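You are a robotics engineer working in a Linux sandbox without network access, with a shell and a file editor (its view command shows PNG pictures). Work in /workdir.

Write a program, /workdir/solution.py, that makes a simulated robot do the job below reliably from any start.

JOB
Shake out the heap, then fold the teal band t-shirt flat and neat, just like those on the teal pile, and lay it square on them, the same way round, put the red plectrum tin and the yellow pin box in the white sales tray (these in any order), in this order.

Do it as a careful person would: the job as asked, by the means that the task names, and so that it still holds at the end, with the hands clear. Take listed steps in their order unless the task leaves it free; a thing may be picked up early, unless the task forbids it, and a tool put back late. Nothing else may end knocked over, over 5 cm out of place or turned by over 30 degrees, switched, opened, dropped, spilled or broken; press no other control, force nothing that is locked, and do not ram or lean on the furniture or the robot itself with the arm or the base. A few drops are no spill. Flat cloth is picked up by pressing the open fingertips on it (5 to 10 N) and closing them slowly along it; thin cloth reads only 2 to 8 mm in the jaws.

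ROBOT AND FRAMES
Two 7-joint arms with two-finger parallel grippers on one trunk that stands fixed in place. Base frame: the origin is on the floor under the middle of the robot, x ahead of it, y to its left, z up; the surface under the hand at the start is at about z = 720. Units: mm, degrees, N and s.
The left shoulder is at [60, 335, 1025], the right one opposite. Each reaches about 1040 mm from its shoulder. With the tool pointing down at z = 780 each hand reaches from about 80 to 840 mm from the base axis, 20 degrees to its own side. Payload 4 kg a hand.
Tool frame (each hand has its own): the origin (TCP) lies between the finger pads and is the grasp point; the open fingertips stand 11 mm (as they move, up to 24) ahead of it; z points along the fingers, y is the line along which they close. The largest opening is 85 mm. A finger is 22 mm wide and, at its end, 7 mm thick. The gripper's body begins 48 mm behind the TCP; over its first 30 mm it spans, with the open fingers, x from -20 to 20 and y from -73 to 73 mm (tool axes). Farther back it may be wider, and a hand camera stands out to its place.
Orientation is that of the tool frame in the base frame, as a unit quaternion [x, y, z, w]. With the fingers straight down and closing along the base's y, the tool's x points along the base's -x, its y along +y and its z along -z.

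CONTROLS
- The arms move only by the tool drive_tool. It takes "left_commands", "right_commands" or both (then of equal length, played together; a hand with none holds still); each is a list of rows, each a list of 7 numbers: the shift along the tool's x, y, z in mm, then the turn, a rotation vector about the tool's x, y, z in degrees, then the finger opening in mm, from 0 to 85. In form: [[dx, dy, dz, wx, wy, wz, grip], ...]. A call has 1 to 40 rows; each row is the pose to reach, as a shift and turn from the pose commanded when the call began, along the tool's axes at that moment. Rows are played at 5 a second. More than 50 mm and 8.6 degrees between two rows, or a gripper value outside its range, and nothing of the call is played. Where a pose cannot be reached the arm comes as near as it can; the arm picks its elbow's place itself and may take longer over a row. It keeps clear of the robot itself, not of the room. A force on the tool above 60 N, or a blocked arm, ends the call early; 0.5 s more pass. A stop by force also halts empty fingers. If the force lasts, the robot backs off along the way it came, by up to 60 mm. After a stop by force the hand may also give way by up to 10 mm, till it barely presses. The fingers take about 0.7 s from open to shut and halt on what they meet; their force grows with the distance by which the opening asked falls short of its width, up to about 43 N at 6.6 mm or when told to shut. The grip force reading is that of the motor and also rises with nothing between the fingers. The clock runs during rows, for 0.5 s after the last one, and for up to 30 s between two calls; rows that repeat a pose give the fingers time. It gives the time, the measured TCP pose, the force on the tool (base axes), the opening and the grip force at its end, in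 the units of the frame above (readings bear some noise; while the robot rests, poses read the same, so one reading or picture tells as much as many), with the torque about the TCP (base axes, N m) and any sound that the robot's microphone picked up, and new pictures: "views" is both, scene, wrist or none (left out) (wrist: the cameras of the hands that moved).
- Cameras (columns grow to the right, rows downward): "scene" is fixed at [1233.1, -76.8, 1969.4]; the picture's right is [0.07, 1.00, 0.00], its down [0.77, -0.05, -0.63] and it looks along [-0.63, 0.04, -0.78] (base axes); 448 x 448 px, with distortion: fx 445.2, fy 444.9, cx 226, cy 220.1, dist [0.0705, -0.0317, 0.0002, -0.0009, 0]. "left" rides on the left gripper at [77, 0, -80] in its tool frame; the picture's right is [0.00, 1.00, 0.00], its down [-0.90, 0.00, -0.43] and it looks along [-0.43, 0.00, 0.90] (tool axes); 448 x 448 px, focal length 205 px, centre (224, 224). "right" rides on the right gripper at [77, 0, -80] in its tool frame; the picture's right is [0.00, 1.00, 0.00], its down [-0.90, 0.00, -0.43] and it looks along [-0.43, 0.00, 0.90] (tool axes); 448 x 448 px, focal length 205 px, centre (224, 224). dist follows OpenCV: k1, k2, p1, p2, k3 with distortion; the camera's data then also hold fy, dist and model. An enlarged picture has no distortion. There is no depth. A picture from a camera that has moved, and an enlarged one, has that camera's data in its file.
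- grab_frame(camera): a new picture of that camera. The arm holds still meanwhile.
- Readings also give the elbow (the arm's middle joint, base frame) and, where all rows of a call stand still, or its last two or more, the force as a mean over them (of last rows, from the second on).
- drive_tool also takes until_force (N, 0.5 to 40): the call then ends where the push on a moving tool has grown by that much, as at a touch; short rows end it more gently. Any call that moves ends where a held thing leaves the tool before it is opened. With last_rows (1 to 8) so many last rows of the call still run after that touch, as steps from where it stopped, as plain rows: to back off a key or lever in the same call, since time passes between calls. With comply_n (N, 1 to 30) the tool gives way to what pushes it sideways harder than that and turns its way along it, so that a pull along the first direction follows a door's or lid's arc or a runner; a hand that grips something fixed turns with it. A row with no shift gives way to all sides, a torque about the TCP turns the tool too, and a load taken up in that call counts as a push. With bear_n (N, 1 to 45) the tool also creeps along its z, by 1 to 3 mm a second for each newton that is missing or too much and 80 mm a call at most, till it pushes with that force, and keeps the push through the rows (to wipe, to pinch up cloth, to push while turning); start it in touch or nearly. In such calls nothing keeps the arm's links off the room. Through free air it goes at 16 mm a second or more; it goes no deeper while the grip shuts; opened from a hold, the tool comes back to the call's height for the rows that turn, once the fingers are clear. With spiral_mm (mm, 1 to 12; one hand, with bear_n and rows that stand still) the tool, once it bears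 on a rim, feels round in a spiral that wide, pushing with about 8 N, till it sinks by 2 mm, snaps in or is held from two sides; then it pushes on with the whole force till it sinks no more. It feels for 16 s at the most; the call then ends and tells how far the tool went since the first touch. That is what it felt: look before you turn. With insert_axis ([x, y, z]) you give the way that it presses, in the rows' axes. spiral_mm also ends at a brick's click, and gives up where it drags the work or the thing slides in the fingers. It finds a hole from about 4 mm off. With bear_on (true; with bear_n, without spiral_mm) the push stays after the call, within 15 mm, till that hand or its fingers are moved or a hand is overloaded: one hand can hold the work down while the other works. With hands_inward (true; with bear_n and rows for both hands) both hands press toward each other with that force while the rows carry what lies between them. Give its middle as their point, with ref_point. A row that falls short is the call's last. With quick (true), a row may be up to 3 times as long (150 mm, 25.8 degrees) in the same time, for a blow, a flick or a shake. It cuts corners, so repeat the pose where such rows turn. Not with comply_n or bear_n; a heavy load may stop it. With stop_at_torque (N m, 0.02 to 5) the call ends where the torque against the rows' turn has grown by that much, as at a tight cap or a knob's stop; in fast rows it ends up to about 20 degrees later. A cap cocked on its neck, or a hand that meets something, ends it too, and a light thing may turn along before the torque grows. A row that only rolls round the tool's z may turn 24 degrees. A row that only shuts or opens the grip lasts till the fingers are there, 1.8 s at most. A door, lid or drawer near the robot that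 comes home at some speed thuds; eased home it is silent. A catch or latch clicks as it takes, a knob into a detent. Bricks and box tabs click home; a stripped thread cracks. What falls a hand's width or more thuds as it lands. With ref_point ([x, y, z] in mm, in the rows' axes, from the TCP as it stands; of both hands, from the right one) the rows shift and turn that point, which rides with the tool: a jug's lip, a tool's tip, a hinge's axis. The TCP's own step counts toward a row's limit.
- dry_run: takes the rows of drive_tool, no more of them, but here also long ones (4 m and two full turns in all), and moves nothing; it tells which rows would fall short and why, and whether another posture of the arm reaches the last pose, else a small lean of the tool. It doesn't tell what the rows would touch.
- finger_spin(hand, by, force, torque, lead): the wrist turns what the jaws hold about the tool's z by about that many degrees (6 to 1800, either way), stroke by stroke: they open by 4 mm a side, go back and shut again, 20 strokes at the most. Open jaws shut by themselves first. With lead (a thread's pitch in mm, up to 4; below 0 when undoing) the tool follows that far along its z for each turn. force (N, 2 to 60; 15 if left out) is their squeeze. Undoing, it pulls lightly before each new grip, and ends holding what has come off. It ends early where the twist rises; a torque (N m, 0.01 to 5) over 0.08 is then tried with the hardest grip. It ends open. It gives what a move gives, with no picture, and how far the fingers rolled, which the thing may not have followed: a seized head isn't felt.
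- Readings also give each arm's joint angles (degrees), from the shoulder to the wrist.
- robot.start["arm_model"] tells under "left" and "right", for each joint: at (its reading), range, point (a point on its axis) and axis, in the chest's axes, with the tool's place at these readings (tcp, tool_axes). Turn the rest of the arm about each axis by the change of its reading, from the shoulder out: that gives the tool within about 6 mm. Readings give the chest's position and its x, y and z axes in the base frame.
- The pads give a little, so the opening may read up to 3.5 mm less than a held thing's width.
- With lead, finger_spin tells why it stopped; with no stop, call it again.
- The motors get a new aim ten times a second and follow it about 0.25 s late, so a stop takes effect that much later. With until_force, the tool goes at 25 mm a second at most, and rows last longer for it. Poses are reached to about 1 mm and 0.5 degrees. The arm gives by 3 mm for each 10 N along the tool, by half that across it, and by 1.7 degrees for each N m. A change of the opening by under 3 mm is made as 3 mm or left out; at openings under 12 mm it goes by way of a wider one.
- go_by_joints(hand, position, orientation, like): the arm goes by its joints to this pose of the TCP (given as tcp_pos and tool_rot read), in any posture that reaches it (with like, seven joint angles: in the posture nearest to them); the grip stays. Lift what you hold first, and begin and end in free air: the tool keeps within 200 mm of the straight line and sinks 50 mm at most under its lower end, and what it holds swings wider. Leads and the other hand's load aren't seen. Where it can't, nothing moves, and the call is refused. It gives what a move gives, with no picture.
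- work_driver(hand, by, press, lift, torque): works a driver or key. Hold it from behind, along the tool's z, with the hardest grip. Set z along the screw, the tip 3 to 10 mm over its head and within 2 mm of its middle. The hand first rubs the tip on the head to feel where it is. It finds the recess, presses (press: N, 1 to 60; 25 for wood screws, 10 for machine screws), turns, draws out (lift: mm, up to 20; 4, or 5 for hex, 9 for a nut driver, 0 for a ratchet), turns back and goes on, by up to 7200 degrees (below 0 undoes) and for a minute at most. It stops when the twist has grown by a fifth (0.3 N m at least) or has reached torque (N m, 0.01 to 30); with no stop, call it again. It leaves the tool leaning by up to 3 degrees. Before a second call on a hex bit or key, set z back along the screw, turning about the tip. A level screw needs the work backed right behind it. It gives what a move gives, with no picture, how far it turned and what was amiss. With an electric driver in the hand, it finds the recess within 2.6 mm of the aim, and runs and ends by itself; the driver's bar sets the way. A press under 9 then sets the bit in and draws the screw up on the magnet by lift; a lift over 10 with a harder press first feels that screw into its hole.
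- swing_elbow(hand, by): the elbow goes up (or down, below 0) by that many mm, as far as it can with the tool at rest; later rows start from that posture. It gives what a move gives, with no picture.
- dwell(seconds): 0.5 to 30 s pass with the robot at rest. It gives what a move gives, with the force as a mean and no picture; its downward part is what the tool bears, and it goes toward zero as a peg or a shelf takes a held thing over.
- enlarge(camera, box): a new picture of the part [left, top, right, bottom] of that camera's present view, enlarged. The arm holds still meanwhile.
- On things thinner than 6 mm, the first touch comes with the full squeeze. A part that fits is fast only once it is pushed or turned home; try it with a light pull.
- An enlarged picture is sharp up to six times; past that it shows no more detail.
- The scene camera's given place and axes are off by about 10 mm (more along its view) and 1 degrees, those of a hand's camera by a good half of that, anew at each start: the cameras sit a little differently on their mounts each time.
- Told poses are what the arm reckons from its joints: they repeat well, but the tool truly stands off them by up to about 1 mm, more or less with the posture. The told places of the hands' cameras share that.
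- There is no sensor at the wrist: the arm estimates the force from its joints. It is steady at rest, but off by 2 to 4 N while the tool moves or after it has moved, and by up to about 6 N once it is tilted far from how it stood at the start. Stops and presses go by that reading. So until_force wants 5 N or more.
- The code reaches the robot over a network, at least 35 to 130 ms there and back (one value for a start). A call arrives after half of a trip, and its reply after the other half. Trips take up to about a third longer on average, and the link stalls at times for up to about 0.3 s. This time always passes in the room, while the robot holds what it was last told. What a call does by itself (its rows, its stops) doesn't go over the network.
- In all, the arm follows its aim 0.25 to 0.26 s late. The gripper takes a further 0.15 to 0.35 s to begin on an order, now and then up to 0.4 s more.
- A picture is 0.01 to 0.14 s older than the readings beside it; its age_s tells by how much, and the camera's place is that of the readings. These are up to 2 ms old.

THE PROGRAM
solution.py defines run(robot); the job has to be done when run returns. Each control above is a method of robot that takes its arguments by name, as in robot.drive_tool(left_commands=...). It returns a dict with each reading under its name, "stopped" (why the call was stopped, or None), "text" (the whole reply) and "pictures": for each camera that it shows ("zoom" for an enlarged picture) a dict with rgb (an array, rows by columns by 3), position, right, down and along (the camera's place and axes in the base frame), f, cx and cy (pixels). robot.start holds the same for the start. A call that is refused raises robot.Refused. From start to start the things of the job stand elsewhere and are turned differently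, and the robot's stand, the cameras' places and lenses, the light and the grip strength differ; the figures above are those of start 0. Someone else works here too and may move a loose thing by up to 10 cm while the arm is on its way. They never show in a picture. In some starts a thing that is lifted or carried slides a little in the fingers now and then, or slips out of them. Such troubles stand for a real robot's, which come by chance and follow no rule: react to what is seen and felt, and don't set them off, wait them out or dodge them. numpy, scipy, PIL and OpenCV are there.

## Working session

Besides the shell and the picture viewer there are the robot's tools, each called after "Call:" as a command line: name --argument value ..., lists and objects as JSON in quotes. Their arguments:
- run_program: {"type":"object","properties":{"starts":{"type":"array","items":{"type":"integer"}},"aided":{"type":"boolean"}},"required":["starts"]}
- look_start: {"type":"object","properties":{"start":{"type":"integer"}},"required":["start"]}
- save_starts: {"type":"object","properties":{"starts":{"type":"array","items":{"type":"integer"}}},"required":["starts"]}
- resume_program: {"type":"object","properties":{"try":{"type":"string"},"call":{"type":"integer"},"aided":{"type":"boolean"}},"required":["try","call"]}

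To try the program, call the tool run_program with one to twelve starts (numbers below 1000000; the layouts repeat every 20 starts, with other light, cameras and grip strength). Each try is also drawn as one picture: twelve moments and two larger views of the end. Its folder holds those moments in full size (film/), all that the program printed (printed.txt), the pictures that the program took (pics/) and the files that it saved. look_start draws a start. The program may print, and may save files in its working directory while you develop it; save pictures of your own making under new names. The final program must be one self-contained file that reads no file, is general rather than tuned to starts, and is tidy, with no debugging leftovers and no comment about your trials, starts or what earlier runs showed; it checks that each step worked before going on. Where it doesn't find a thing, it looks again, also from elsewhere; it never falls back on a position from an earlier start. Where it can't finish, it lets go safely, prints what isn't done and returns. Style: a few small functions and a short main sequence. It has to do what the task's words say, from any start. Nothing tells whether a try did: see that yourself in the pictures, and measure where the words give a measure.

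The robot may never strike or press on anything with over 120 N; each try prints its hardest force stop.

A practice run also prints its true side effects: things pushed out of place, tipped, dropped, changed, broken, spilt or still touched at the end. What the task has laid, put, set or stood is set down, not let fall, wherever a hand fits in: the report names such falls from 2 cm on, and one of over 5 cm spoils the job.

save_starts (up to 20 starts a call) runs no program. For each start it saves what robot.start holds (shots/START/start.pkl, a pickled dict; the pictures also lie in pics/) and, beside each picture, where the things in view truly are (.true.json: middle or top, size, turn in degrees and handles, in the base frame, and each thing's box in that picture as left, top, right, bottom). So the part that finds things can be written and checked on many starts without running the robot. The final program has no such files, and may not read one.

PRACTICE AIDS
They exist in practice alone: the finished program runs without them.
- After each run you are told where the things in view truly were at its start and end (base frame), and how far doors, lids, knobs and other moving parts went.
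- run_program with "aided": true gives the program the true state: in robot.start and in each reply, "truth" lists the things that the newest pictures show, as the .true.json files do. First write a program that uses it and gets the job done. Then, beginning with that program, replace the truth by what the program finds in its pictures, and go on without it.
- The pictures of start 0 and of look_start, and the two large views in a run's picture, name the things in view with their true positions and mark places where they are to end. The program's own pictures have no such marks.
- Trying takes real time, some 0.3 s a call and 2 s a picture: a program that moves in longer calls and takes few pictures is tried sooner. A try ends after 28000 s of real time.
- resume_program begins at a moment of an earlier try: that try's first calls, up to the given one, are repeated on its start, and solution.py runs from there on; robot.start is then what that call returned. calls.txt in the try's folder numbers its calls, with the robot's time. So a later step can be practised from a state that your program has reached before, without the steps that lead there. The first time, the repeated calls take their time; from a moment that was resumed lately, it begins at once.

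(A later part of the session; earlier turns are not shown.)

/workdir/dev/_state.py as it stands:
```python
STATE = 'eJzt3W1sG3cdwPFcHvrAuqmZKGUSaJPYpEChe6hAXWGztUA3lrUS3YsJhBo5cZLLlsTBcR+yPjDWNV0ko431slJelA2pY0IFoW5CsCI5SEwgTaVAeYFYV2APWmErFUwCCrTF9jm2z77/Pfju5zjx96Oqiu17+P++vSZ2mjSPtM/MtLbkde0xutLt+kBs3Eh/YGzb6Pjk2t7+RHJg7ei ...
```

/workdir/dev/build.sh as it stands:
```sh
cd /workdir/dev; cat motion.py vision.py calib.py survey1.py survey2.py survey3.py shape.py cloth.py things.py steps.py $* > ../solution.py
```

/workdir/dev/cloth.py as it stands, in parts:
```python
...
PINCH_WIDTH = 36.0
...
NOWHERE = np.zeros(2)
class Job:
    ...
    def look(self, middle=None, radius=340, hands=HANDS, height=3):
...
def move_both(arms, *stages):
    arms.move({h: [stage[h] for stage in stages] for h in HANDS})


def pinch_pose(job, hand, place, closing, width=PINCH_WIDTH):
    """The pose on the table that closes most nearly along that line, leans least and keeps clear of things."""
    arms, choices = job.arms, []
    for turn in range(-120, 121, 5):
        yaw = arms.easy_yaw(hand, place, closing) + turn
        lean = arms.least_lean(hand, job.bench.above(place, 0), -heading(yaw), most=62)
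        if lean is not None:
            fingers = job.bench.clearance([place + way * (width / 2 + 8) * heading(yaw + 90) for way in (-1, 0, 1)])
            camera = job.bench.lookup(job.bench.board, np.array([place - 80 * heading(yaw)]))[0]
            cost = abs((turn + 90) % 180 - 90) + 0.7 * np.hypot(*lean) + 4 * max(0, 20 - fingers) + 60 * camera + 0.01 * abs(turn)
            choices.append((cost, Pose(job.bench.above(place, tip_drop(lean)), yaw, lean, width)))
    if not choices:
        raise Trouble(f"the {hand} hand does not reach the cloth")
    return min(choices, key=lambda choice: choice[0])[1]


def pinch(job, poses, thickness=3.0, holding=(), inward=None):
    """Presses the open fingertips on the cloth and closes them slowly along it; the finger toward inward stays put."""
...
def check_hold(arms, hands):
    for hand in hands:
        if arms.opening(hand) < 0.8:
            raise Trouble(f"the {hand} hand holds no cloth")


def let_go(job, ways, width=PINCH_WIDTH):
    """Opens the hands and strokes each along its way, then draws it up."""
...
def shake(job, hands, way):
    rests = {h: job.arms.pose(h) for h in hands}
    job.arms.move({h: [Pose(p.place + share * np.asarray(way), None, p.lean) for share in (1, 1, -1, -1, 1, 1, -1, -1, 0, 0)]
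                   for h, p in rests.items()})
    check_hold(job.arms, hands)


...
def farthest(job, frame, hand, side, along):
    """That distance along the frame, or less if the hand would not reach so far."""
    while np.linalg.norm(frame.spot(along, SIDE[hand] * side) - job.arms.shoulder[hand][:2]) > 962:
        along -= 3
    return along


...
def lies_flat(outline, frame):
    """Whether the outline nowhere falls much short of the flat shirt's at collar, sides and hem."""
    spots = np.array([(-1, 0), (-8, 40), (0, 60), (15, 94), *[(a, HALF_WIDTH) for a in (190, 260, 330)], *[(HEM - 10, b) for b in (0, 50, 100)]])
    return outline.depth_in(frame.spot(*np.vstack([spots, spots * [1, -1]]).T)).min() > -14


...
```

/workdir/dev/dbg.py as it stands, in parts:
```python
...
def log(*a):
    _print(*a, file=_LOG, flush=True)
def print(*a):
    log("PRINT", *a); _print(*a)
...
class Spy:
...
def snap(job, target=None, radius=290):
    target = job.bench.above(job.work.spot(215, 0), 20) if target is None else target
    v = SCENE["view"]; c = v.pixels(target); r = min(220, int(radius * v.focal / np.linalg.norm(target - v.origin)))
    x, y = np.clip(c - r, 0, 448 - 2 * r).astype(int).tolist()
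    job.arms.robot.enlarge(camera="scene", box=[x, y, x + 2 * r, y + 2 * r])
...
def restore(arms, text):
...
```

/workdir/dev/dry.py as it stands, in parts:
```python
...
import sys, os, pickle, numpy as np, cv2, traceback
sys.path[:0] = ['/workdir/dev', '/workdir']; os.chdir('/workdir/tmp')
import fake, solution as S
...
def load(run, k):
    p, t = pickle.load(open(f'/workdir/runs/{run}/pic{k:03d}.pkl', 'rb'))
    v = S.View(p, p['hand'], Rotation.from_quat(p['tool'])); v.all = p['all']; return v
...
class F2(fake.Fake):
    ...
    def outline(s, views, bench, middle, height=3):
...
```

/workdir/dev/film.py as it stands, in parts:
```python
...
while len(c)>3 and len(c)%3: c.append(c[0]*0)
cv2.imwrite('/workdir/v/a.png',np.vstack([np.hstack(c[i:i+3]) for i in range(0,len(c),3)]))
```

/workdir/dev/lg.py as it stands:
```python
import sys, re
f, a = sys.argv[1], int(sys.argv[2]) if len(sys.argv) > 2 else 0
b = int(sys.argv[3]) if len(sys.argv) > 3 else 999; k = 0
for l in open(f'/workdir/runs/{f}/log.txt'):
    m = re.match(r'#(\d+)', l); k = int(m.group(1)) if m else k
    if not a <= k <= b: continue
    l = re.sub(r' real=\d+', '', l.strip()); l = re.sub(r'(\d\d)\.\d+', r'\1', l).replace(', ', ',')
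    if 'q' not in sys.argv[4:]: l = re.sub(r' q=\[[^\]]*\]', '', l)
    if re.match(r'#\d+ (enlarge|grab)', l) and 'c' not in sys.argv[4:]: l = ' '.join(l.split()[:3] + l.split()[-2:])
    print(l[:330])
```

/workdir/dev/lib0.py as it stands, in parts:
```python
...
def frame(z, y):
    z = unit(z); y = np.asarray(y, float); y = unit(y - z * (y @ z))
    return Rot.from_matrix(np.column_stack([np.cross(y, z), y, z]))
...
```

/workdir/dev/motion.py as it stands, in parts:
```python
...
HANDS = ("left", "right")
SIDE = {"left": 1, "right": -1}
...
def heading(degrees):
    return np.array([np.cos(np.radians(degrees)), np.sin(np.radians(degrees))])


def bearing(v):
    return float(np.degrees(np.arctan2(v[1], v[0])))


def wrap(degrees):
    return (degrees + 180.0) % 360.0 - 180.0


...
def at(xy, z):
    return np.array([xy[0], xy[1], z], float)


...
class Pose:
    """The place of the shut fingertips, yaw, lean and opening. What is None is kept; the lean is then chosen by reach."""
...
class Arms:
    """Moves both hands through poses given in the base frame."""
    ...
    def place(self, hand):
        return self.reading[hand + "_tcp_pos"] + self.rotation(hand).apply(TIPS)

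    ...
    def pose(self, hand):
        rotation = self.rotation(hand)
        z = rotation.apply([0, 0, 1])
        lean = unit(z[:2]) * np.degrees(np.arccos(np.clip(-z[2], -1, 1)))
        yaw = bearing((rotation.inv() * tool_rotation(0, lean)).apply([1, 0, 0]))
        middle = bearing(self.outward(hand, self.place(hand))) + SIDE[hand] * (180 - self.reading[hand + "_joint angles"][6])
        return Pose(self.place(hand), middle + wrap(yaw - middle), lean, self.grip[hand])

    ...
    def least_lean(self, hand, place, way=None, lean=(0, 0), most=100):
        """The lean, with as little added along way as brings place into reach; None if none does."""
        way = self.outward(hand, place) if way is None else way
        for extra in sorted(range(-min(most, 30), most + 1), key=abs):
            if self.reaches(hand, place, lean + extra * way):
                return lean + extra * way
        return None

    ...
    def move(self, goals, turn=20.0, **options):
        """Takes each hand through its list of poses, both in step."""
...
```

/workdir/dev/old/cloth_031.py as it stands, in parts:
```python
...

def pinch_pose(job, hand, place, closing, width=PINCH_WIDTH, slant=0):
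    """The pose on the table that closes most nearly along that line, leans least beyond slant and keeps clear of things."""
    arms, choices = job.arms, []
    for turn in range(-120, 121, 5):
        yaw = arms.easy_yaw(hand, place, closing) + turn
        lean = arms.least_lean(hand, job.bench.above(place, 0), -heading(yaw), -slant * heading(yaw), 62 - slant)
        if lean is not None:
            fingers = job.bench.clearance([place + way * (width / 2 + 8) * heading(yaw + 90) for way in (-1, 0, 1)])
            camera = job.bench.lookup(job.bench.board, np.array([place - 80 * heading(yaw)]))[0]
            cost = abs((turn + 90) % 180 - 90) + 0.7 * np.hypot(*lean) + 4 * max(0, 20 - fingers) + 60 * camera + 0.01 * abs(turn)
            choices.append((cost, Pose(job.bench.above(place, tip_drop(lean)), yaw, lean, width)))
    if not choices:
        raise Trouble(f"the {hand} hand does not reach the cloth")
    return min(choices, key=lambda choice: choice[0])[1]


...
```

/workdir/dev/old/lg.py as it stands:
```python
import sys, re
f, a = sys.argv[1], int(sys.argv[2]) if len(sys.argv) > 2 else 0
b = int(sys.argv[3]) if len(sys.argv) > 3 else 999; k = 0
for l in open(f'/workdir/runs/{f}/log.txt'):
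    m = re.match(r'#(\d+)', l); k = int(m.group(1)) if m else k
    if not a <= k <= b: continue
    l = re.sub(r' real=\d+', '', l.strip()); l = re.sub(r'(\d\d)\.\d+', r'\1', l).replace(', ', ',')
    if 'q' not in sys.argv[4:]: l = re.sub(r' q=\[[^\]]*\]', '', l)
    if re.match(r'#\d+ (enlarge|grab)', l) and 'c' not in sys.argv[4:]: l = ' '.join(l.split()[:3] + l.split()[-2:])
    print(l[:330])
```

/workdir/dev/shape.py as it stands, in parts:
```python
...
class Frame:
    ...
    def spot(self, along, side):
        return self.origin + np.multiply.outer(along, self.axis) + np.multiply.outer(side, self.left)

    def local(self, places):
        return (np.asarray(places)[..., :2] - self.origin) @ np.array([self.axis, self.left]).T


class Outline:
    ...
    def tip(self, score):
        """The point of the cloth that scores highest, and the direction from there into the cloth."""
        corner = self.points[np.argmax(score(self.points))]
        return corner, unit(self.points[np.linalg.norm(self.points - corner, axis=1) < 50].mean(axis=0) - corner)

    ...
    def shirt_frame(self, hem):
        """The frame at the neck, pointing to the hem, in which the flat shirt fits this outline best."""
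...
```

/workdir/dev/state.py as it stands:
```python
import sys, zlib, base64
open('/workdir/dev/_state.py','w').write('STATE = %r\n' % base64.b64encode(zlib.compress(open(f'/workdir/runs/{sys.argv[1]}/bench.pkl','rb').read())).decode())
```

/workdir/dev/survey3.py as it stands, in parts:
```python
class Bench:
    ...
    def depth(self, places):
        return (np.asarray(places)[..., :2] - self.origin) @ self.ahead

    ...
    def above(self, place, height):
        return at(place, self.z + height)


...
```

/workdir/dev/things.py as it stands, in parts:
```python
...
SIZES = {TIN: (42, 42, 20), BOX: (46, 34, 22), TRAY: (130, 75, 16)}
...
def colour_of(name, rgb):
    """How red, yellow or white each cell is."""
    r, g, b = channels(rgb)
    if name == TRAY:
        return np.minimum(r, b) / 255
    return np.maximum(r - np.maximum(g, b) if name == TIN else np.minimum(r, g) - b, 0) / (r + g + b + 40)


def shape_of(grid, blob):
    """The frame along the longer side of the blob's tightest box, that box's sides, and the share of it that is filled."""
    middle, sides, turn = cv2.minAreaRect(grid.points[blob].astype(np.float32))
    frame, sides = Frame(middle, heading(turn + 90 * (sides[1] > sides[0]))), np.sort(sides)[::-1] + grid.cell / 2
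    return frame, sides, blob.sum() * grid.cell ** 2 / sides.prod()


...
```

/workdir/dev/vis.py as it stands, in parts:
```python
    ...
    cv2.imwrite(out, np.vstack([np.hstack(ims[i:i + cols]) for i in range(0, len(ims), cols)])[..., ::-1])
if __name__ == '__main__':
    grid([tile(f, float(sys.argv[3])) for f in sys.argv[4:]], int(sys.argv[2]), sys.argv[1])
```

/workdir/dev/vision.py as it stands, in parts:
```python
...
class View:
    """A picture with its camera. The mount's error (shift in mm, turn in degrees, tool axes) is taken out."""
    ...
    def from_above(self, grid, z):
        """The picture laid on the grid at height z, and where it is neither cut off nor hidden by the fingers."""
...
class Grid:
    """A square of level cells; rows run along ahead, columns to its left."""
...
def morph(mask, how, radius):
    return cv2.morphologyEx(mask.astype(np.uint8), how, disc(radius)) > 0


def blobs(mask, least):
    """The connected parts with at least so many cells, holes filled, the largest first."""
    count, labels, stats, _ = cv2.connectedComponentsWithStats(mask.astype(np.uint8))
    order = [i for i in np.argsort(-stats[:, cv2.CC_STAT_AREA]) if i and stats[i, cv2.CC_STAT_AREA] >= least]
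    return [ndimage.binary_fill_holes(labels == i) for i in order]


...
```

View /workdir/v/b.png

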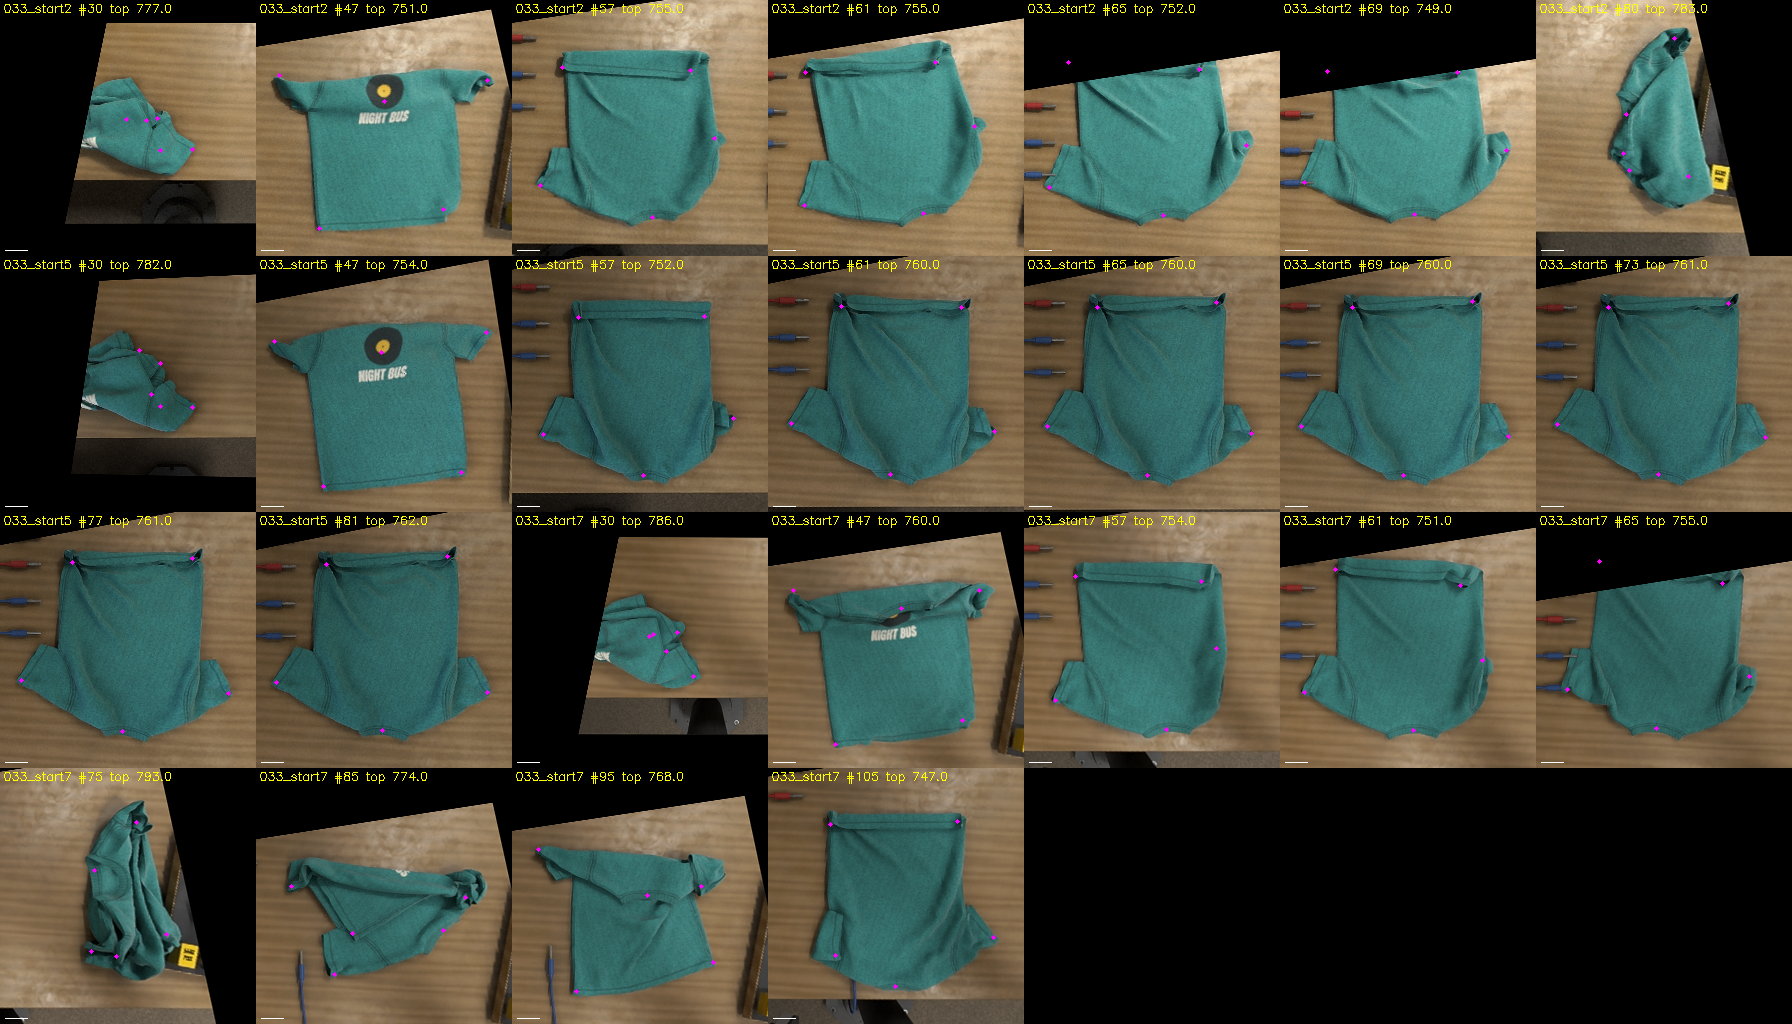

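```bash
cd /workdir && python dev/lg.py 033_start5 44 62 | cut -c1-200; python dev/state.py 033_start5; python - <<'E'
s=open('dev/cloth.py').read()
s=s.replace('''def pinch_pose(job, hand, place, closing, width=PINCH_WIDTH):
    """The pose on the table that closes most nearly along that line, leans least and keeps clear of things."""''','''def pinch_pose(job, hand, place, closing, width=PINCH_WIDTH, slant=0):
    """The pose on the table that closes most nearly along that line, leans least beyond slant and keeps clear of things."""''')
s=s.replace('''        lean = arms.least_lean(hand, job.bench.above(place, 0), -heading(yaw), most=62)
''','''        lean = arms.least_lean(hand, job.bench.above(place, 0), -heading(yaw), -slant * heading(yaw), 62 - slant)
''')
open('dev/cloth.py','w').write(s)
E
cat > dev/e3.py <<'E'
def lay_from_hem(job, hem):
    arms, bench, poses = job.arms, job.bench, {}
    for hand in HANDS:
        corner, _ = job.outline.tip(lambda points: hem.local(points) @ [-1, SIDE[hand]] - 1000 * (hem.local(points)[:, 0] > 120))
        poses[hand] = pinch_pose(job, hand, corner + 15 * hem.axis - 16 * SIDE[hand] * hem.left, hem.left, slant=58)
    pinch(job, poses)
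    line = arms.place("left")[:2] - arms.place("right")[:2]
    half, turn = np.linalg.norm(line) / 2 + 3, wrap(bearing(job.work.left) - bearing(line))
    edge = -bench.depth(job.work.origin)

    def both(along, height, step=60):
        return {h: Pose(bench.above(job.work.spot(along, SIDE[h] * half), height), poses[h].yaw + turn, step=step) for h in HANDS}

    move_both(arms, {h: Pose(arms.place(h) + at(60 * hem.axis, 120), None, arms.pose(h).lean, step=50) for h in HANDS}, both(120, 480))
    shake(job, HANDS, [0, 0, 30])
    snap(job)
    move_both(arms, both(edge - 60, 480, 40), *[both(edge - 60, 480)] * 2, both(edge - 60, 240, 50), both(edge + 120, 140, 40), both(300, 60, 40), both(350, 40, 25))
    snap(job)
    check_hold(arms, HANDS)
    let_go(job, {h: NOWHERE for h in HANDS})

def wipe_hem(job, frame, fold):
    goals = {}
    for hand in HANDS:
        end = pinch_pose(job, hand, frame.spot(farthest(job, frame, hand, 115, fold + 35), 115 * SIDE[hand]), frame.left, 50)
        last = frame.local(end.place)[0]; log("wipe to", last, "fold", fold)
        goals[hand] = [Pose(end.place + at(min(0, fold + along - last) * frame.axis, rise), end.yaw, end.lean, 50, step) for along, rise, step in
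                       ((-62, 60, 110), (-62, 2, 30), (-25, 2, 15), (-5, 18, 12), (15, 18, 12), (35, 8, 12), (35, 60, 30))]
    job.arms.move(goals)

def run(robot):
    robot = Spy(robot); job = restore(Arms(robot), STATE); bench = job.bench
    try:
        _, hem = job.look().hem(bench.ahead); lay_from_hem(job, hem)
        for k in range(2):
            o = job.look(); _, hem = o.hem(-bench.ahead); frame = o.shirt_frame(hem); log("hem at", frame.local(hem.origin))
            if lies_flat(o, frame) or k: break
            wipe_hem(job, frame, frame.local(hem.origin)[0])
    except Trouble as t: print("GAVE UP", t)
E
sed -i 's/> 962:/> 980:/' dev/cloth.py; sh dev/build.sh dbg.py _state.py e3.py
```

```text
#44 t=79 n=11 l [951,137,797] F[-0.6,-0.8,0.6] o=4.0 r [954,-283,797] F[-1.7,2.7,1.3] o=5.2 @shake_out/spread
#45 t=82 n=6 l [950,136,868] F[-0.6,-0.1,0.3] o=36 r [954,-284,872] F[1.1,2.8,1.0] o=36 @shake_out/spread/let_go
#46 t=85 n=5 l [698,153,1139] F[-0.3,-0.7,0.7] o=85 r [698,-145,1136] F[0.2,1.1,0.5] o=85 @lay_flat/look
#47 enlarge left 754 @lay_flat/look
#48 enlarge right 754 @lay_flat/look
likeness 1.01 [1. 0.]
likeness 0.68 [-1. -0.]
#49 t=88 n=5 l [679,25,750] F[-1.2,-0.6,1.0] o=36 r [715,-243,749] F[-0.2,1.3,1.4] o=36 @lay_flat/lay_from_hem/pinch
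#50 t=89 n=3 l [680,25,744] F[-0.7,1.0,4.6] o=36 r [716,-243,745] F[-0.8,1.1,4.9] o=36 @lay_flat/lay_from_hem/pinch
#51 t=92 n=9 l [681,22,745] F[-0.4,-2.6,8.2] o=5.6 r [717,-241,746] F[-1.4,3.9,8.0] o=4.8 @lay_flat/lay_from_hem/pinch
#52 t=96 n=10 l [704,141,1214] F[-0.2,-1.0,0.4] o=4.8 r [707,-134,1213] F[-0.7,2.7,0.5] o=4.4 @lay_flat/lay_from_hem
#53 t=98 n=10 l [704,141,1214] F[-0.9,-0.7,0.1] o=4.8 r [708,-134,1213] F[0.2,2.9,2.2] o=4.4 @lay_flat/lay_from_hem/shake
#54 t=105 n=24 l [945,144,753] F[-1.5,-2.9,0.5] o=4.8 r [946,-133,754] F[-1.9,4.9,-1.1] o=4.4 @lay_flat/lay_from_hem
#55 t=107 n=6 l [944,145,827] F[0.4,-1.0,-2.2] o=36 r [945,-134,827] F[-0.7,1.7,-0.9] o=36 @lay_flat/lay_from_hem/let_go
#56 t=110 n=5 l [696,154,1139] F[0.5,1.2,1.8] o=84 r [699,-146,1135] F[1.0,0.4,0.4] o=85 @lay_flat/look
#57 enlarge left 752 @lay_flat/look
#58 enlarge right 752 @lay_flat/look
likeness 0.92 [1. 0.]
likeness 1.01 [-1. -0.]
flat False [610.  -0.] 0.1 print False
#59 t=115 n=13 l [975,108,802] F[0.1,-1.0,-0.7] o=60 r [976,-108,802] F[1.4,2.8,2.9] o=60 @lay_flat/wipe_hem
#60 t=118 n=5 l [696,154,1138] F[0.4,-0.6,1.0] o=84 r [700,-146,1139] F[0.3,1.8,0.4] o=85 @lay_flat/look
#61 enlarge left 760 @lay_flat/look
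#62 enlarge right 760 @lay_flat/look
likeness 0.89 [1. 0.]
likeness 1.01 [-1. -0.]
flat False [636.  25.] -4.3 print False
```

Call:
resume_program --try "runs/033_start5" --call 46 --aided true

```text
start 5: the program ran to its end; ended at 127 s after 19 calls; force stops 0; side effects: none; picture: runs/034_start5/film.png
truly, at the start (base frame, mm): teal band t-shirt middle [669.0, 402.0, 751.0], its own corners (two of the hem, then the upper outer ends) [[669.0, 334.0, 722.0], [667.0, 393.0, 721.0], [768.0, 433.0, 721.0], [593.0, 350.0, 721.0]], the middle of its top edge [681.0, 502.0, 722.0], 21% lying open; red plectrum tin middle [672.0, -451.0, 758.0], turned -93.0 degrees; tray top [674.0, -555.0, 752.0], turned -93.0 degrees; yellow pin box middle [678.0, -383.0, 759.0], turned -93.0 degrees; white sales tray middle [674.0, -555.0, 756.0], turned -93.0 degrees
truly, at the end (base frame, mm): teal band t-shirt middle [802.0, 1.0, 723.0], its own corners (two of the hem, then the upper outer ends) [[999.0, 174.0, 737.0], [1047.0, -125.0, 728.0], [703.0, -164.0, 741.0], [664.0, 228.0, 729.0]], the middle of its top edge [607.0, -27.0, 722.0], 96% lying open; red plectrum tin middle [672.0, -451.0, 758.0], turned -93.0 degrees; tray top [674.0, -555.0, 752.0], turned -93.0 degrees; yellow pin box middle [678.0, -383.0, 759.0], turned -93.0 degrees
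truly, parts that move: badge press plunger slides from 0 (shut) to 31 (open) mm: -0 at the start, -0 to -0 on the way, -0 at the end; tester test button slides from 0 (shut) to 3 (open) mm: -0 at the start, -0 to -0 on the way, -0 at the end
```

```bash
cd /workdir; python dev/show.py 034_start5 3 400 1; python dev/lg.py 034_start5 0 100 | cut -c1-170
```

```text
#1 t=87 n=2 l [696,155,1141] F[-0.5,-0.8,-0.4] o=85 r [699,-145,1138] F[1.1,2.0,1.7] o=85 @look
#2 enlarge left 754 @look
#3 enlarge right 754 @look
likeness 1.01 [1. 0.]
#4 t=92 n=5 l [662,23,744] F[0.2,-1.9,-0.6] o=36 r [696,-245,745] F[0.6,2.9,1.2] o=36 @lay_from_hem/pinch
#5 t=93 n=3 l [663,22,742] F[-2.0,-1.3,7.3] o=36 r [698,-245,743] F[0.9,2.2,7.5] o=36 @lay_from_hem/pinch
#6 t=96 n=9 l [663,18,743] F[-0.8,-3.8,8.4] o=4.4 r [698,-242,744] F[-0.5,4.5,9.1] o=4.0 @lay_from_hem/pinch
#7 t=101 n=10 l [708,139,1214] F[-0.2,-1.0,0.2] o=4.0 r [712,-132,1213] F[0.4,2.3,1.1] o=3.6 @lay_from_hem
#8 t=104 n=10 l [708,139,1216] F[0.6,-1.9,0.5] o=4.0 r [712,-133,1213] F[-0.7,2.3,-0.1] o=3.6 @lay_from_hem/shake
#9 enlarge scene 1210 @lay_from_hem/snap
#10 t=111 n=28 l [931,144,779] F[-0.9,-1.0,0.5] o=4.0 r [936,-133,781] F[-0.8,4.0,-0.1] o=3.6 @lay_from_hem
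#11 enlarge scene 775 @lay_from_hem/snap
#12 t=114 n=6 l [930,145,852] F[-0.3,-1.3,-1.6] o=36 r [934,-134,855] F[-0.6,3.2,0.3] o=35 @lay_from_hem/let_go
#13 t=116 n=5 l [695,152,1136] F[-2.2,0.1,1.2] o=85 r [700,-145,1136] F[-1.3,2.2,0.2] o=85 @look
#14 enlarge left 747 @look
#15 enlarge right 747 @look
likeness 1.01 [-1. -0.]
hem at [417   3.34856128]
flat False [562.  -8.] 2.9 print False
wipe to 452 fold 417
wipe to 443 fold 417
#16 t=123 n=18 l [987,128,802] F[-1.3,-1.9,-1.7] o=50 r [989,-102,802] F[0.9,2.5,0.5] o=50 @wipe_hem
#17 t=127 n=5 l [696,152,1137] F[0.2,0.9,2.0] o=85 r [699,-146,1138] F[-0.7,0.6,1.8] o=85 @look
#18 enlarge left 745 @look
#19 enlarge right 745 @look
likeness 1.02 [-1. -0.]
hem at [427   4.13889981]
flat True [600. -28.] 7.0 print False
```

View /workdir/v/b.png

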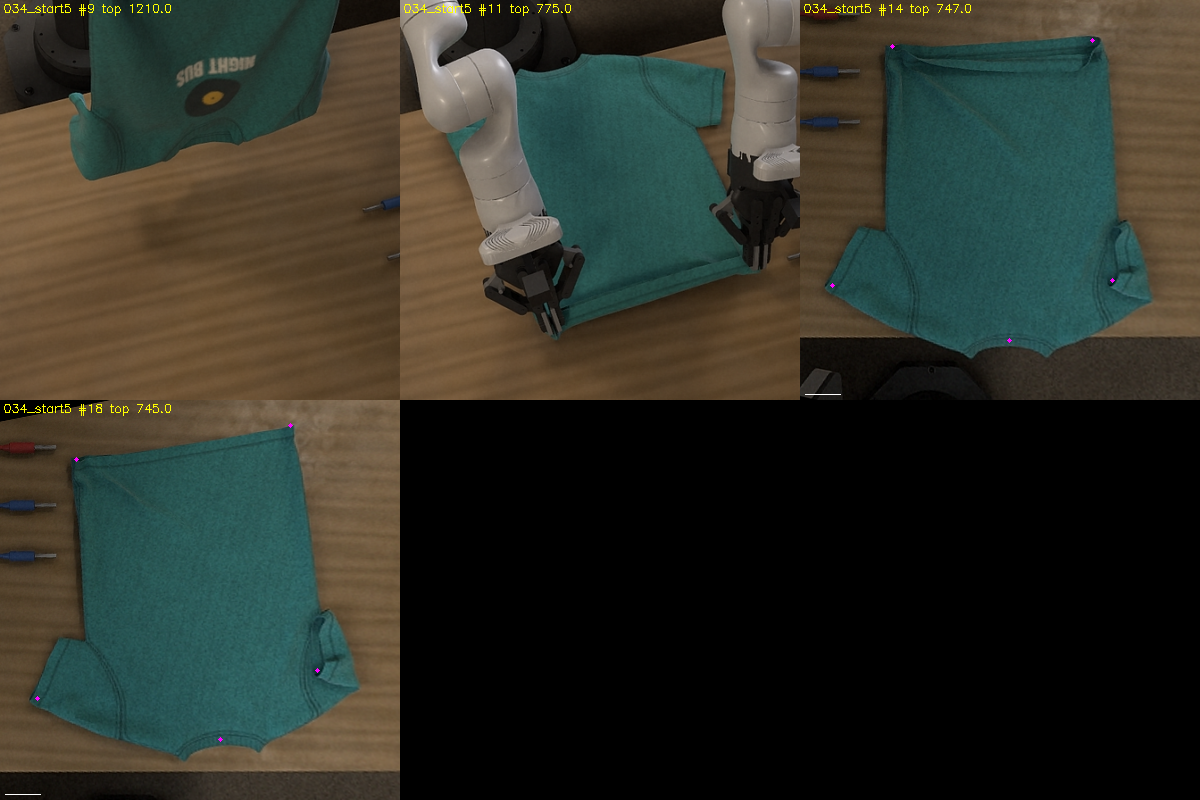

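```bash
cd /workdir && cat > dev/maps.py <<'E'
import sys, pickle, numpy as np, cv2
sys.path[:0]=['/workdir/dev','/workdir']; import vis
ims=[]
for run in sys.argv[1:]:
    j,b,p,m,s=pickle.load(open(f'/workdir/runs/{run}/bench.pkl','rb'))
    im=np.zeros(b['things'].shape+(3,),'u1'); im[b['things']]=255; im[b['board']]=(255,120,0)
    ax=np.array([b['ahead'],b['left']]); corner=b['origin']+400*b['ahead']-700*ax.sum(0)
    for k,c in (('work',(0,255,0)),('landing',(0,150,255))):
        o=j[k][1]; q=((o-corner)@ax.T/4); 
        cv2.rectangle(im,(int(q[1]-39),int(q[0])),(int(q[1]+39),int(q[0]+105)),c,1)
    im=im[60:260][::-1,::-1].copy(); cv2.putText(im,run,(3,12),0,.4,(255,255,0)); ims.append(im)
while len(ims)%3: ims.append(ims[0]*0)
cv2.imwrite('/workdir/v/a.png',np.vstack([np.hstack(ims[i:i+3]) for i in range(0,len(ims),3)])[...,::-1])
E
python dev/maps.py 033_start{0,2,5,7,9,15}; python - <<'E'
import pickle
p,t=pickle.load(open('/workdir/runs/033_start0/pic112.pkl','rb')); print(t); print([x for x in p['all'] if 'folded' in x['name']][0])
E
python dev/lg.py 033_start9 0 24 | cut -c1-150 | grep enlarge
```

```text
{'name': 'teal band t-shirt', 'centre': [592.0, -458.0, 828.0], 'corners': [[699.0, -534.0, 811.0], [698.0, -344.0, 818.0], [512.0, -359.0, 816.0], [509.0, -541.0, 819.0]], 'top_z': 857.0, 'own_corners': [[621.0, -509.0, 814.0], [639.0, -475.0, 827.0], [592.0, -473.0, 819.0], [645.0, -406.0, 811.0]], 'lies_open': 0.29, 'neck': [715.0, -445.0, 812.0]}
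{'name': 'folded teal t-shirt', 'centre': [610.0, -447.0, 800.0], 'size': [189.0, 229.0, 21.0], 'yaw': -90.0, 'tilt': 0, 'foot_top_z': [790.0, 810.0]}
#2 enlarge left 826 @_job_init/survey
#3 enlarge right 826 @_job_init/survey
#5 enlarge left 826 @_job_init/survey
#6 enlarge right 826 @_job_init/survey
#8 enlarge left 826 @_job_init/survey
#9 enlarge right 826 @_job_init/survey
#11 enlarge left 826 @_job_init/survey
#12 enlarge right 826 @_job_init/survey
#19 enlarge right 826 @_job_init/look
#23 enlarge left 826 @take_heap/look
```

View /workdir/v/a.png

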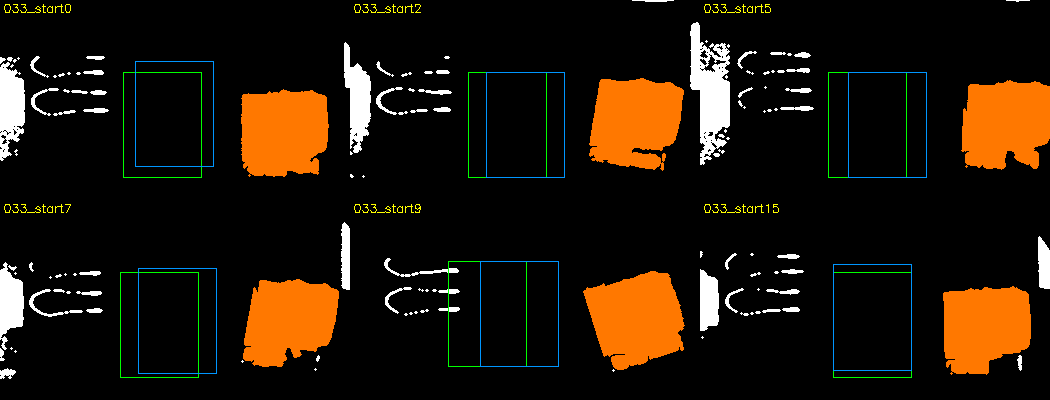

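```bash
cd /workdir && python dev/lg.py 033_start9 120 300 | cut -c1-150 | grep 'enlarge\|found' | tail -22 | tr '\n' ';'; python - <<'E'
import pickle,glob,cv2,numpy as np
ims=[]
for r,ks in (('033_start9',(-7,-6,-5,-4)),('033_start2',(-6,-5,-4,-3))):
    fs=sorted(glob.glob(f'/workdir/runs/{r}/pic*.pkl'))
    for k in ks:
        p,t=pickle.load(open(fs[k],'rb')); ims.append(cv2.putText(cv2.resize(p['rgb'],(350,350)),fs[k][-10:],(3,12),0,.4,(255,255,0)))
cv2.imwrite('/workdir/v/a.png',np.vstack([np.hstack(ims[:4]),np.hstack(ims[4:])])[...,::-1])
E
```

```text
#136 enlarge right 857 @fill_tray/find_thing;found yellow pin box [ 363 -656] 21;#138 enlarge right 857 @fill_tray/find_thing;found red plectrum tin [ 380.  -719] 90;#147 enlarge right 857 @fill_tray/find_thing;found white sales tray [ 419 -812] 109;#149 enlarge right 857 @fill_tray/find_thing;found red plectrum tin [ 430 -839. ] 90;#151 enlarge right 857 @fill_tray/find_thing;found yellow pin box [ 364 -655] 18;#153 enlarge right 857 @fill_tray/find_thing;#155 enlarge right 857 @fill_tray/find_thing;found yellow pin box [ 363 -655] 18;#164 enlarge right 857 @fill_tray/find_thing;found white sales tray [ 419 -811] 109;#166 enlarge right 857 @fill_tray/find_thing;found red plectrum tin [ 429 -837. ] 90;#168 enlarge right 857 @fill_tray/find_thing;#170 enlarge right 857 @fill_tray/find_thing;#172 enlarge right 857 @fill_tray/find_thing;#174 enlarge right 857 @fill_tray/find_thing;#176 enlarge right 857 @fill_tray/find_thing;
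```

View /workdir/v/a.png

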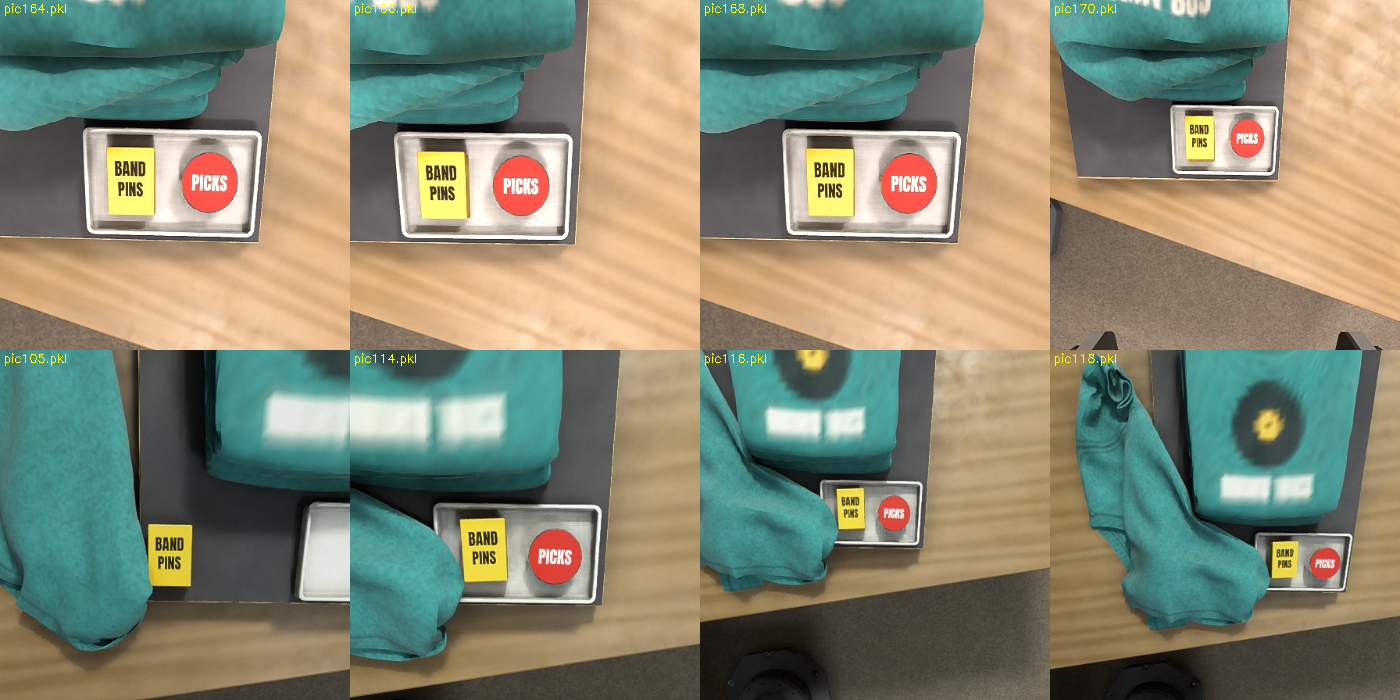

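```bash
cd /workdir && sh dev/build.sh && cat > dev/t9.py <<'E'
import sys, pickle, glob, numpy as np, cv2
sys.path[:0]=['/workdir']; import solution as S
from scipy.spatial.transform import Rotation
from scipy import ndimage
def load(f):
    p,t=pickle.load(open(f,'rb')); v=S.View(p,p['hand'],Rotation.from_quat(p['tool']),p['mount'] if p.get('mount') is not None else np.zeros(6)); v.all=p['all']; v.who=p['who']; return v
if __name__=='__main__':
  v=load('/workdir/runs/033_start9/pic168.pkl'); name=S.BOX; near=np.array([419,-811.])
  grid=S.Grid(near,240,cell=1); rgb,shown=v.from_above(grid,748+22); col=S.colour_of(name,rgb)*shown; size=np.array(S.SIZES[name][:2])
  print(rgb[231,268], col[231,268])
  for level in np.linspace(.2,.4,9):
    for blob in S.blobs(S.morph(ndimage.binary_fill_holes(S.morph(col>level,cv2.MORPH_CLOSE,3)),cv2.MORPH_OPEN,3),.25*size.prod()):
        f,sides,filled=S.shape_of(grid,blob); print(round(level,2),f.origin.round(),sides.round(),round(filled,2))
  cv2.imwrite('/workdir/v/a.png',np.hstack([rgb[140:340,140:340,::-1],np.dstack([np.clip(col*600,0,255).astype('u1')]*3)[140:340,140:340]]).repeat(2,0).repeat(2,1))
E
python dev/t9.py
```

```text
[167 158  74] 0.19101124
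```

View /workdir/v/a.png

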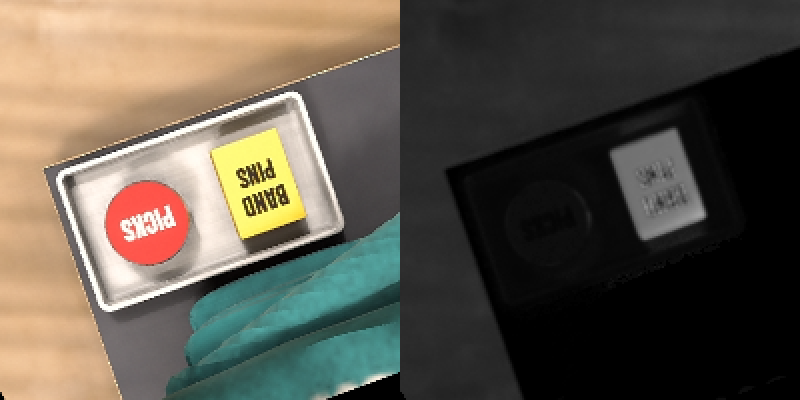

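```bash
cd /workdir && python dev/lg.py 033_start2 70 80 | cut -c1-190; python dev/lg.py 033_start7 66 76 | cut -c1-190;  python dev/lg.py 033_start0 102 108 q| cut -c1-260; python dev/lg.py 033_start9 101 131 | grep -v enlarge | cut -c1-150
```

```text
#70 enlarge right 749 @lay_flat/look
likeness 0.87 [ 1. -0.]
likeness 0.96 [-1.  0.]
flat False [699. -18.] 3.6 print False
#71 t=139 n=5 l [782,214,755] F[-0.2,-0.9,3.1] o=35 r [830,-213,756] F[-1.1,-0.2,0.6] o=36 @lay_flat/spread_by/pinch_tips/pinch
#72 t=141 n=3 l [780,216,744] F[-1.0,-2.1,2.9] o=35 r [829,-211,748] F[-2.2,-1.4,6.7] o=36 @lay_flat/spread_by/pinch_tips/pinch
#73 t=142 n=3 l [781,216,744] F[-1.5,-2.4,7.2] o=36 r [829,-211,747] F[-2.6,-1.8,7.9] o=36 @lay_flat/spread_by/pinch_tips/pinch
#74 t=146 n=9 l [782,219,745] F[0.9,-1.9,8.3] o=10 r [830,-211,749] F[-1.8,0.0,7.4] o=4.5 @lay_flat/spread_by/pinch_tips/pinch
#75 t=150 n=10 l [522,140,1139] F[0.7,-0.5,-0.4] o=10 r [516,-282,1139] F[-0.4,0.1,-2.7] o=4.5 @lay_flat/spread_by/spread
#76 t=153 n=10 l [522,140,1140] F[1.3,-1.4,-1.6] o=10 r [517,-281,1139] F[-1.7,-0.4,-0.7] o=4.5 @lay_flat/spread_by/spread/shake
#77 t=157 n=11 l [862,142,801] F[-2.0,-0.9,0.1] o=10 r [861,-284,801] F[-2.2,-0.7,0.3] o=4.5 @lay_flat/spread_by/spread
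#78 t=160 n=6 l [862,143,875] F[-0.4,-1.6,1.4] o=36 r [860,-284,876] F[-0.5,0.5,-0.1] o=36 @lay_flat/spread_by/spread/let_go
#79 t=163 n=5 l [634,142,1140] F[0.1,-0.9,0.4] o=85 r [633,-144,1142] F[-0.2,-0.8,-0.6] o=85 @lay_flat/look
#80 enlarge left 783 @lay_flat/look
#66 enlarge right 755 @lay_flat/look
likeness 0.89 [ 1. -0.]
likeness 0.97 [-1.  0.]
flat False [476. 118.] -5.0 print False
#67 t=129 n=5 l [573,314,749] F[-0.5,-0.1,-2.6] o=36 r [547,-54,749] F[0.5,0.4,0.4] o=36 @lay_flat/spread_by/pinch_tips/pinch
#68 t=131 n=3 l [575,315,745] F[0.3,1.7,8.2] o=36 r [547,-53,746] F[-1.6,-0.6,6.5] o=36 @lay_flat/spread_by/pinch_tips/pinch
#69 t=134 n=9 l [577,314,746] F[1.0,1.1,9.2] o=9.9 r [549,-54,747] F[1.0,-1.5,9.9] o=4.1 @lay_flat/spread_by/pinch_tips/pinch
#70 t=137 n=9 l [339,215,1138] F[0.6,-0.2,-4.8] o=9.9 r [336,-161,1138] F[-0.3,-0.5,0.4] o=4.1 @lay_flat/spread_by/spread
#71 t=140 n=10 l [339,215,1138] F[1.2,0.9,-2.3] o=9.9 r [336,-161,1137] F[1.3,-0.4,-1.6] o=4.1 @lay_flat/spread_by/spread/shake
#72 t=144 n=11 l [689,211,801] F[-1.2,0.6,-2.2] o=9.9 r [687,-165,803] F[-0.2,0.3,-1.1] o=4.1 @lay_flat/spread_by/spread
#73 t=146 n=6 l [689,210,877] F[-0.3,0.6,-2.0] o=36 r [687,-164,878] F[-1.5,-1.0,0.2] o=36 @lay_flat/spread_by/spread/let_go
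#74 t=148 n=5 l [438,238,1139] F[0.5,1.3,-1.5] o=85 r [436,-47,1140] F[1.3,0.1,-0.4] o=85 @lay_flat/look
#75 enlarge left 793 @lay_flat/look
#76 enlarge right 793 @lay_flat/look
likeness 0.57 [ 1. -0.]
likeness 0.53 [-1.  0.]
#102 t=199 n=6 l [692,100,755] F[0.6,0.9,-1.1] o=46 q=[-3,64,-38,70,33,41,-34] r [691,-92,757] F[0.6,0.3,0.2] o=46 q=[4,60,-23,71,13,38,-24] @stack/carry/pinch
#103 t=201 n=3 l [691,98,748] F[-1.8,2.0,5.8] o=46 q=[-3,65,-37,70,33,41,-34] r [691,-90,749] F[-0.6,-0.5,4.8] o=46 q=[4,61,-23,71,13,37,-24] @stack/carry/pinch
#104 t=204 n=9 l [693,77,748] F[-0.5,2.5,7.0] o=4.8 q=[0,65,-37,69,32,41,-35] r [693,-69,749] F[-1.1,-2.6,7.2] o=5.6 q=[6,62,-23,69,13,37,-25] @stack/carry/pinch
#105 t=211 n=28 l [481,-367,1015] F[0.8,0.9,-1.4] o=4.4 q=[88,59,46,48,3,48,-74] r [480,-515,1017] F[0.0,-1.8,0.5] o=5.2 q=[-4,21,64,124,100,-72,-68] @stack/carry
#106 t=215 n=15 l [636,-364,842] F[0.9,1.2,-0.8] o=4.4 q=[58,72,20,34,-12,35,-51] r [640,-519,846] F[-0.4,-3.1,3.9] o=5.2 q=[0,55,56,87,103,-72,-103] @stack/carry
#107 t=219 n=8 l [637,-332,916] F[0.9,0.5,-1.4] o=25 q=[57,62,19,42,-12,37,-47] r [640,-549,920] F[-0.5,-1.3,0.0] o=26 q=[-4,51,58,79,110,-79,-110] @stack/carry/let_go
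#108 t=223 n=10 l [434,453,1120] F[-1.1,0.0,-0.1] o=85 q=[7,5,29,89,-3,79,4] r [433,-544,1123] F[-0.6,-1.6,-0.6] o=85 q=[25,32,97,82,143,-95,-143] @stack
#101 t=203 n=11 l [440,451,1124] F[0.7,0.4,0.0] o=85 r [582,-885,800] F[-0.4,-1.9,3.5] o=0.0 @stack/push_board
#102 t=206 n=6 r [579,-878,745] F[-0.1,-0.7,0.8] o=0.0 @stack/push_board/creep
#103 t=208 n=9 r [573,-859,749] F[-1.3,-0.8,0.5] o=0.0 !stopped in row 5 (right hand): the force on the tool changed by as much as was asked; the comm
#104 t=214 n=19 r [526,-724,755] F[3.0,-9.8,4.5] o=0.0 @stack/push_board/creep
#105 t=216 n=3 r [536,-753,946] F[-0.7,-1.0,0.1] o=0.0 @stack/push_board
#106 t=217 n=2 l [440,451,1123] F[1.0,-1.3,0.2] o=85 @stack/find/look
#107 t=219 n=5 r [401,-571,1106] F[-1.0,0.6,2.3] o=85 @stack/find/look
box [ 500. -589.] 19 [211. 180.]
top [ 500. -589.] 19 [211. 180.]
#109 t=222 n=7 l [665,-75,758] F[1.1,-1.5,1.0] o=46 r [665,-276,758] F[1.3,0.9,-0.1] o=46 @stack/carry/pinch
#110 t=223 n=3 l [665,-78,750] F[1.3,-0.1,2.2] o=46 r [665,-273,750] F[0.9,-1.6,1.7] o=46 @stack/carry/pinch
#111 t=225 n=3 l [666,-78,749] F[-0.4,2.4,7.1] o=46 r [665,-273,749] F[-1.4,-3.1,6.0] o=46 @stack/carry/pinch
#112 t=228 n=9 l [667,-99,752] F[2.5,1.2,8.7] o=4.0 r [666,-253,751] F[-0.1,-2.0,7.5] o=6.0 @stack/carry/pinch
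#113 t=235 n=26 l [373,-534,1004] F[1.9,-0.7,0.9] o=4.0 r [433,-695,1014] F[2.7,-1.8,-0.4] o=4.3 @stack/carry
#114 t=240 n=14 l [497,-494,838] F[1.2,-1.2,0.9] o=4.0 r [556,-654,847] F[0.6,-2.5,4.9] o=4.3 @stack/carry
#115 t=243 n=8 l [487,-466,912] F[1.5,0.4,0.1] o=25 r [566,-682,919] F[2.1,-0.3,1.3] o=26 @stack/carry/let_go
#116 t=248 n=11 l [438,453,1121] F[0.6,0.1,0.8] o=85 r [436,-819,1124] F[-1.6,0.1,0.4] o=85 @stack
#118 t=249 n=2 l [441,452,1124] F[1.4,-0.5,0.7] o=85 @stack/find/look
#119 t=251 n=4 r [402,-587,1107] F[-0.2,-1.6,1.6] o=85 @stack/find/look
box [ 494. -594.] 20 [227. 226.]
top [ 494. -594.] 20 [227. 226.]
#121 t=254 n=10 l [440,451,1124] F[1.6,-0.3,-0.6] o=85 r [403,-435,791] F[0.5,0.7,2.1] o=0.0 @return_board/push_board
#122 t=256 n=5 r [403,-438,755] F[-0.2,-1.5,0.4] o=0.0 @return_board/push_board/creep
#123 t=258 n=9 r [411,-456,755] F[-1.3,0.0,2.0] o=0.0 !stopped in row 4 (right hand): the force on the tool changed by as much as was asked; the comma
#124 t=263 n=17 r [463,-574,754] F[-2.7,4.6,1.2] o=0.0 @return_board/push_board/creep
#125 t=265 n=3 r [451,-542,955] F[-0.7,-0.3,-1.5] o=0.0 @return_board/push_board
#126 t=266 n=2 l [440,452,1123] F[1.3,-1.9,1.6] o=85 @return_board/find/look
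#127 t=268 n=7 r [450,-714,1106] F[-0.3,1.0,-0.4] o=85 @return_board/find/look
box [ 543. -712.] 20 [228. 227.]
top [ 543. -712.] 20 [228. 227.]
#129 t=270 n=3 r [326,-791,991] F[-0.5,-1.3,0.3] o=85 @fill_tray/find_thing
found white sales tray [ 419 -813. ] 109
#131 t=271 n=2 r [324,-792,991] F[-0.8,-0.2,-0.1] o=85 @fill_tray/find_thing
```

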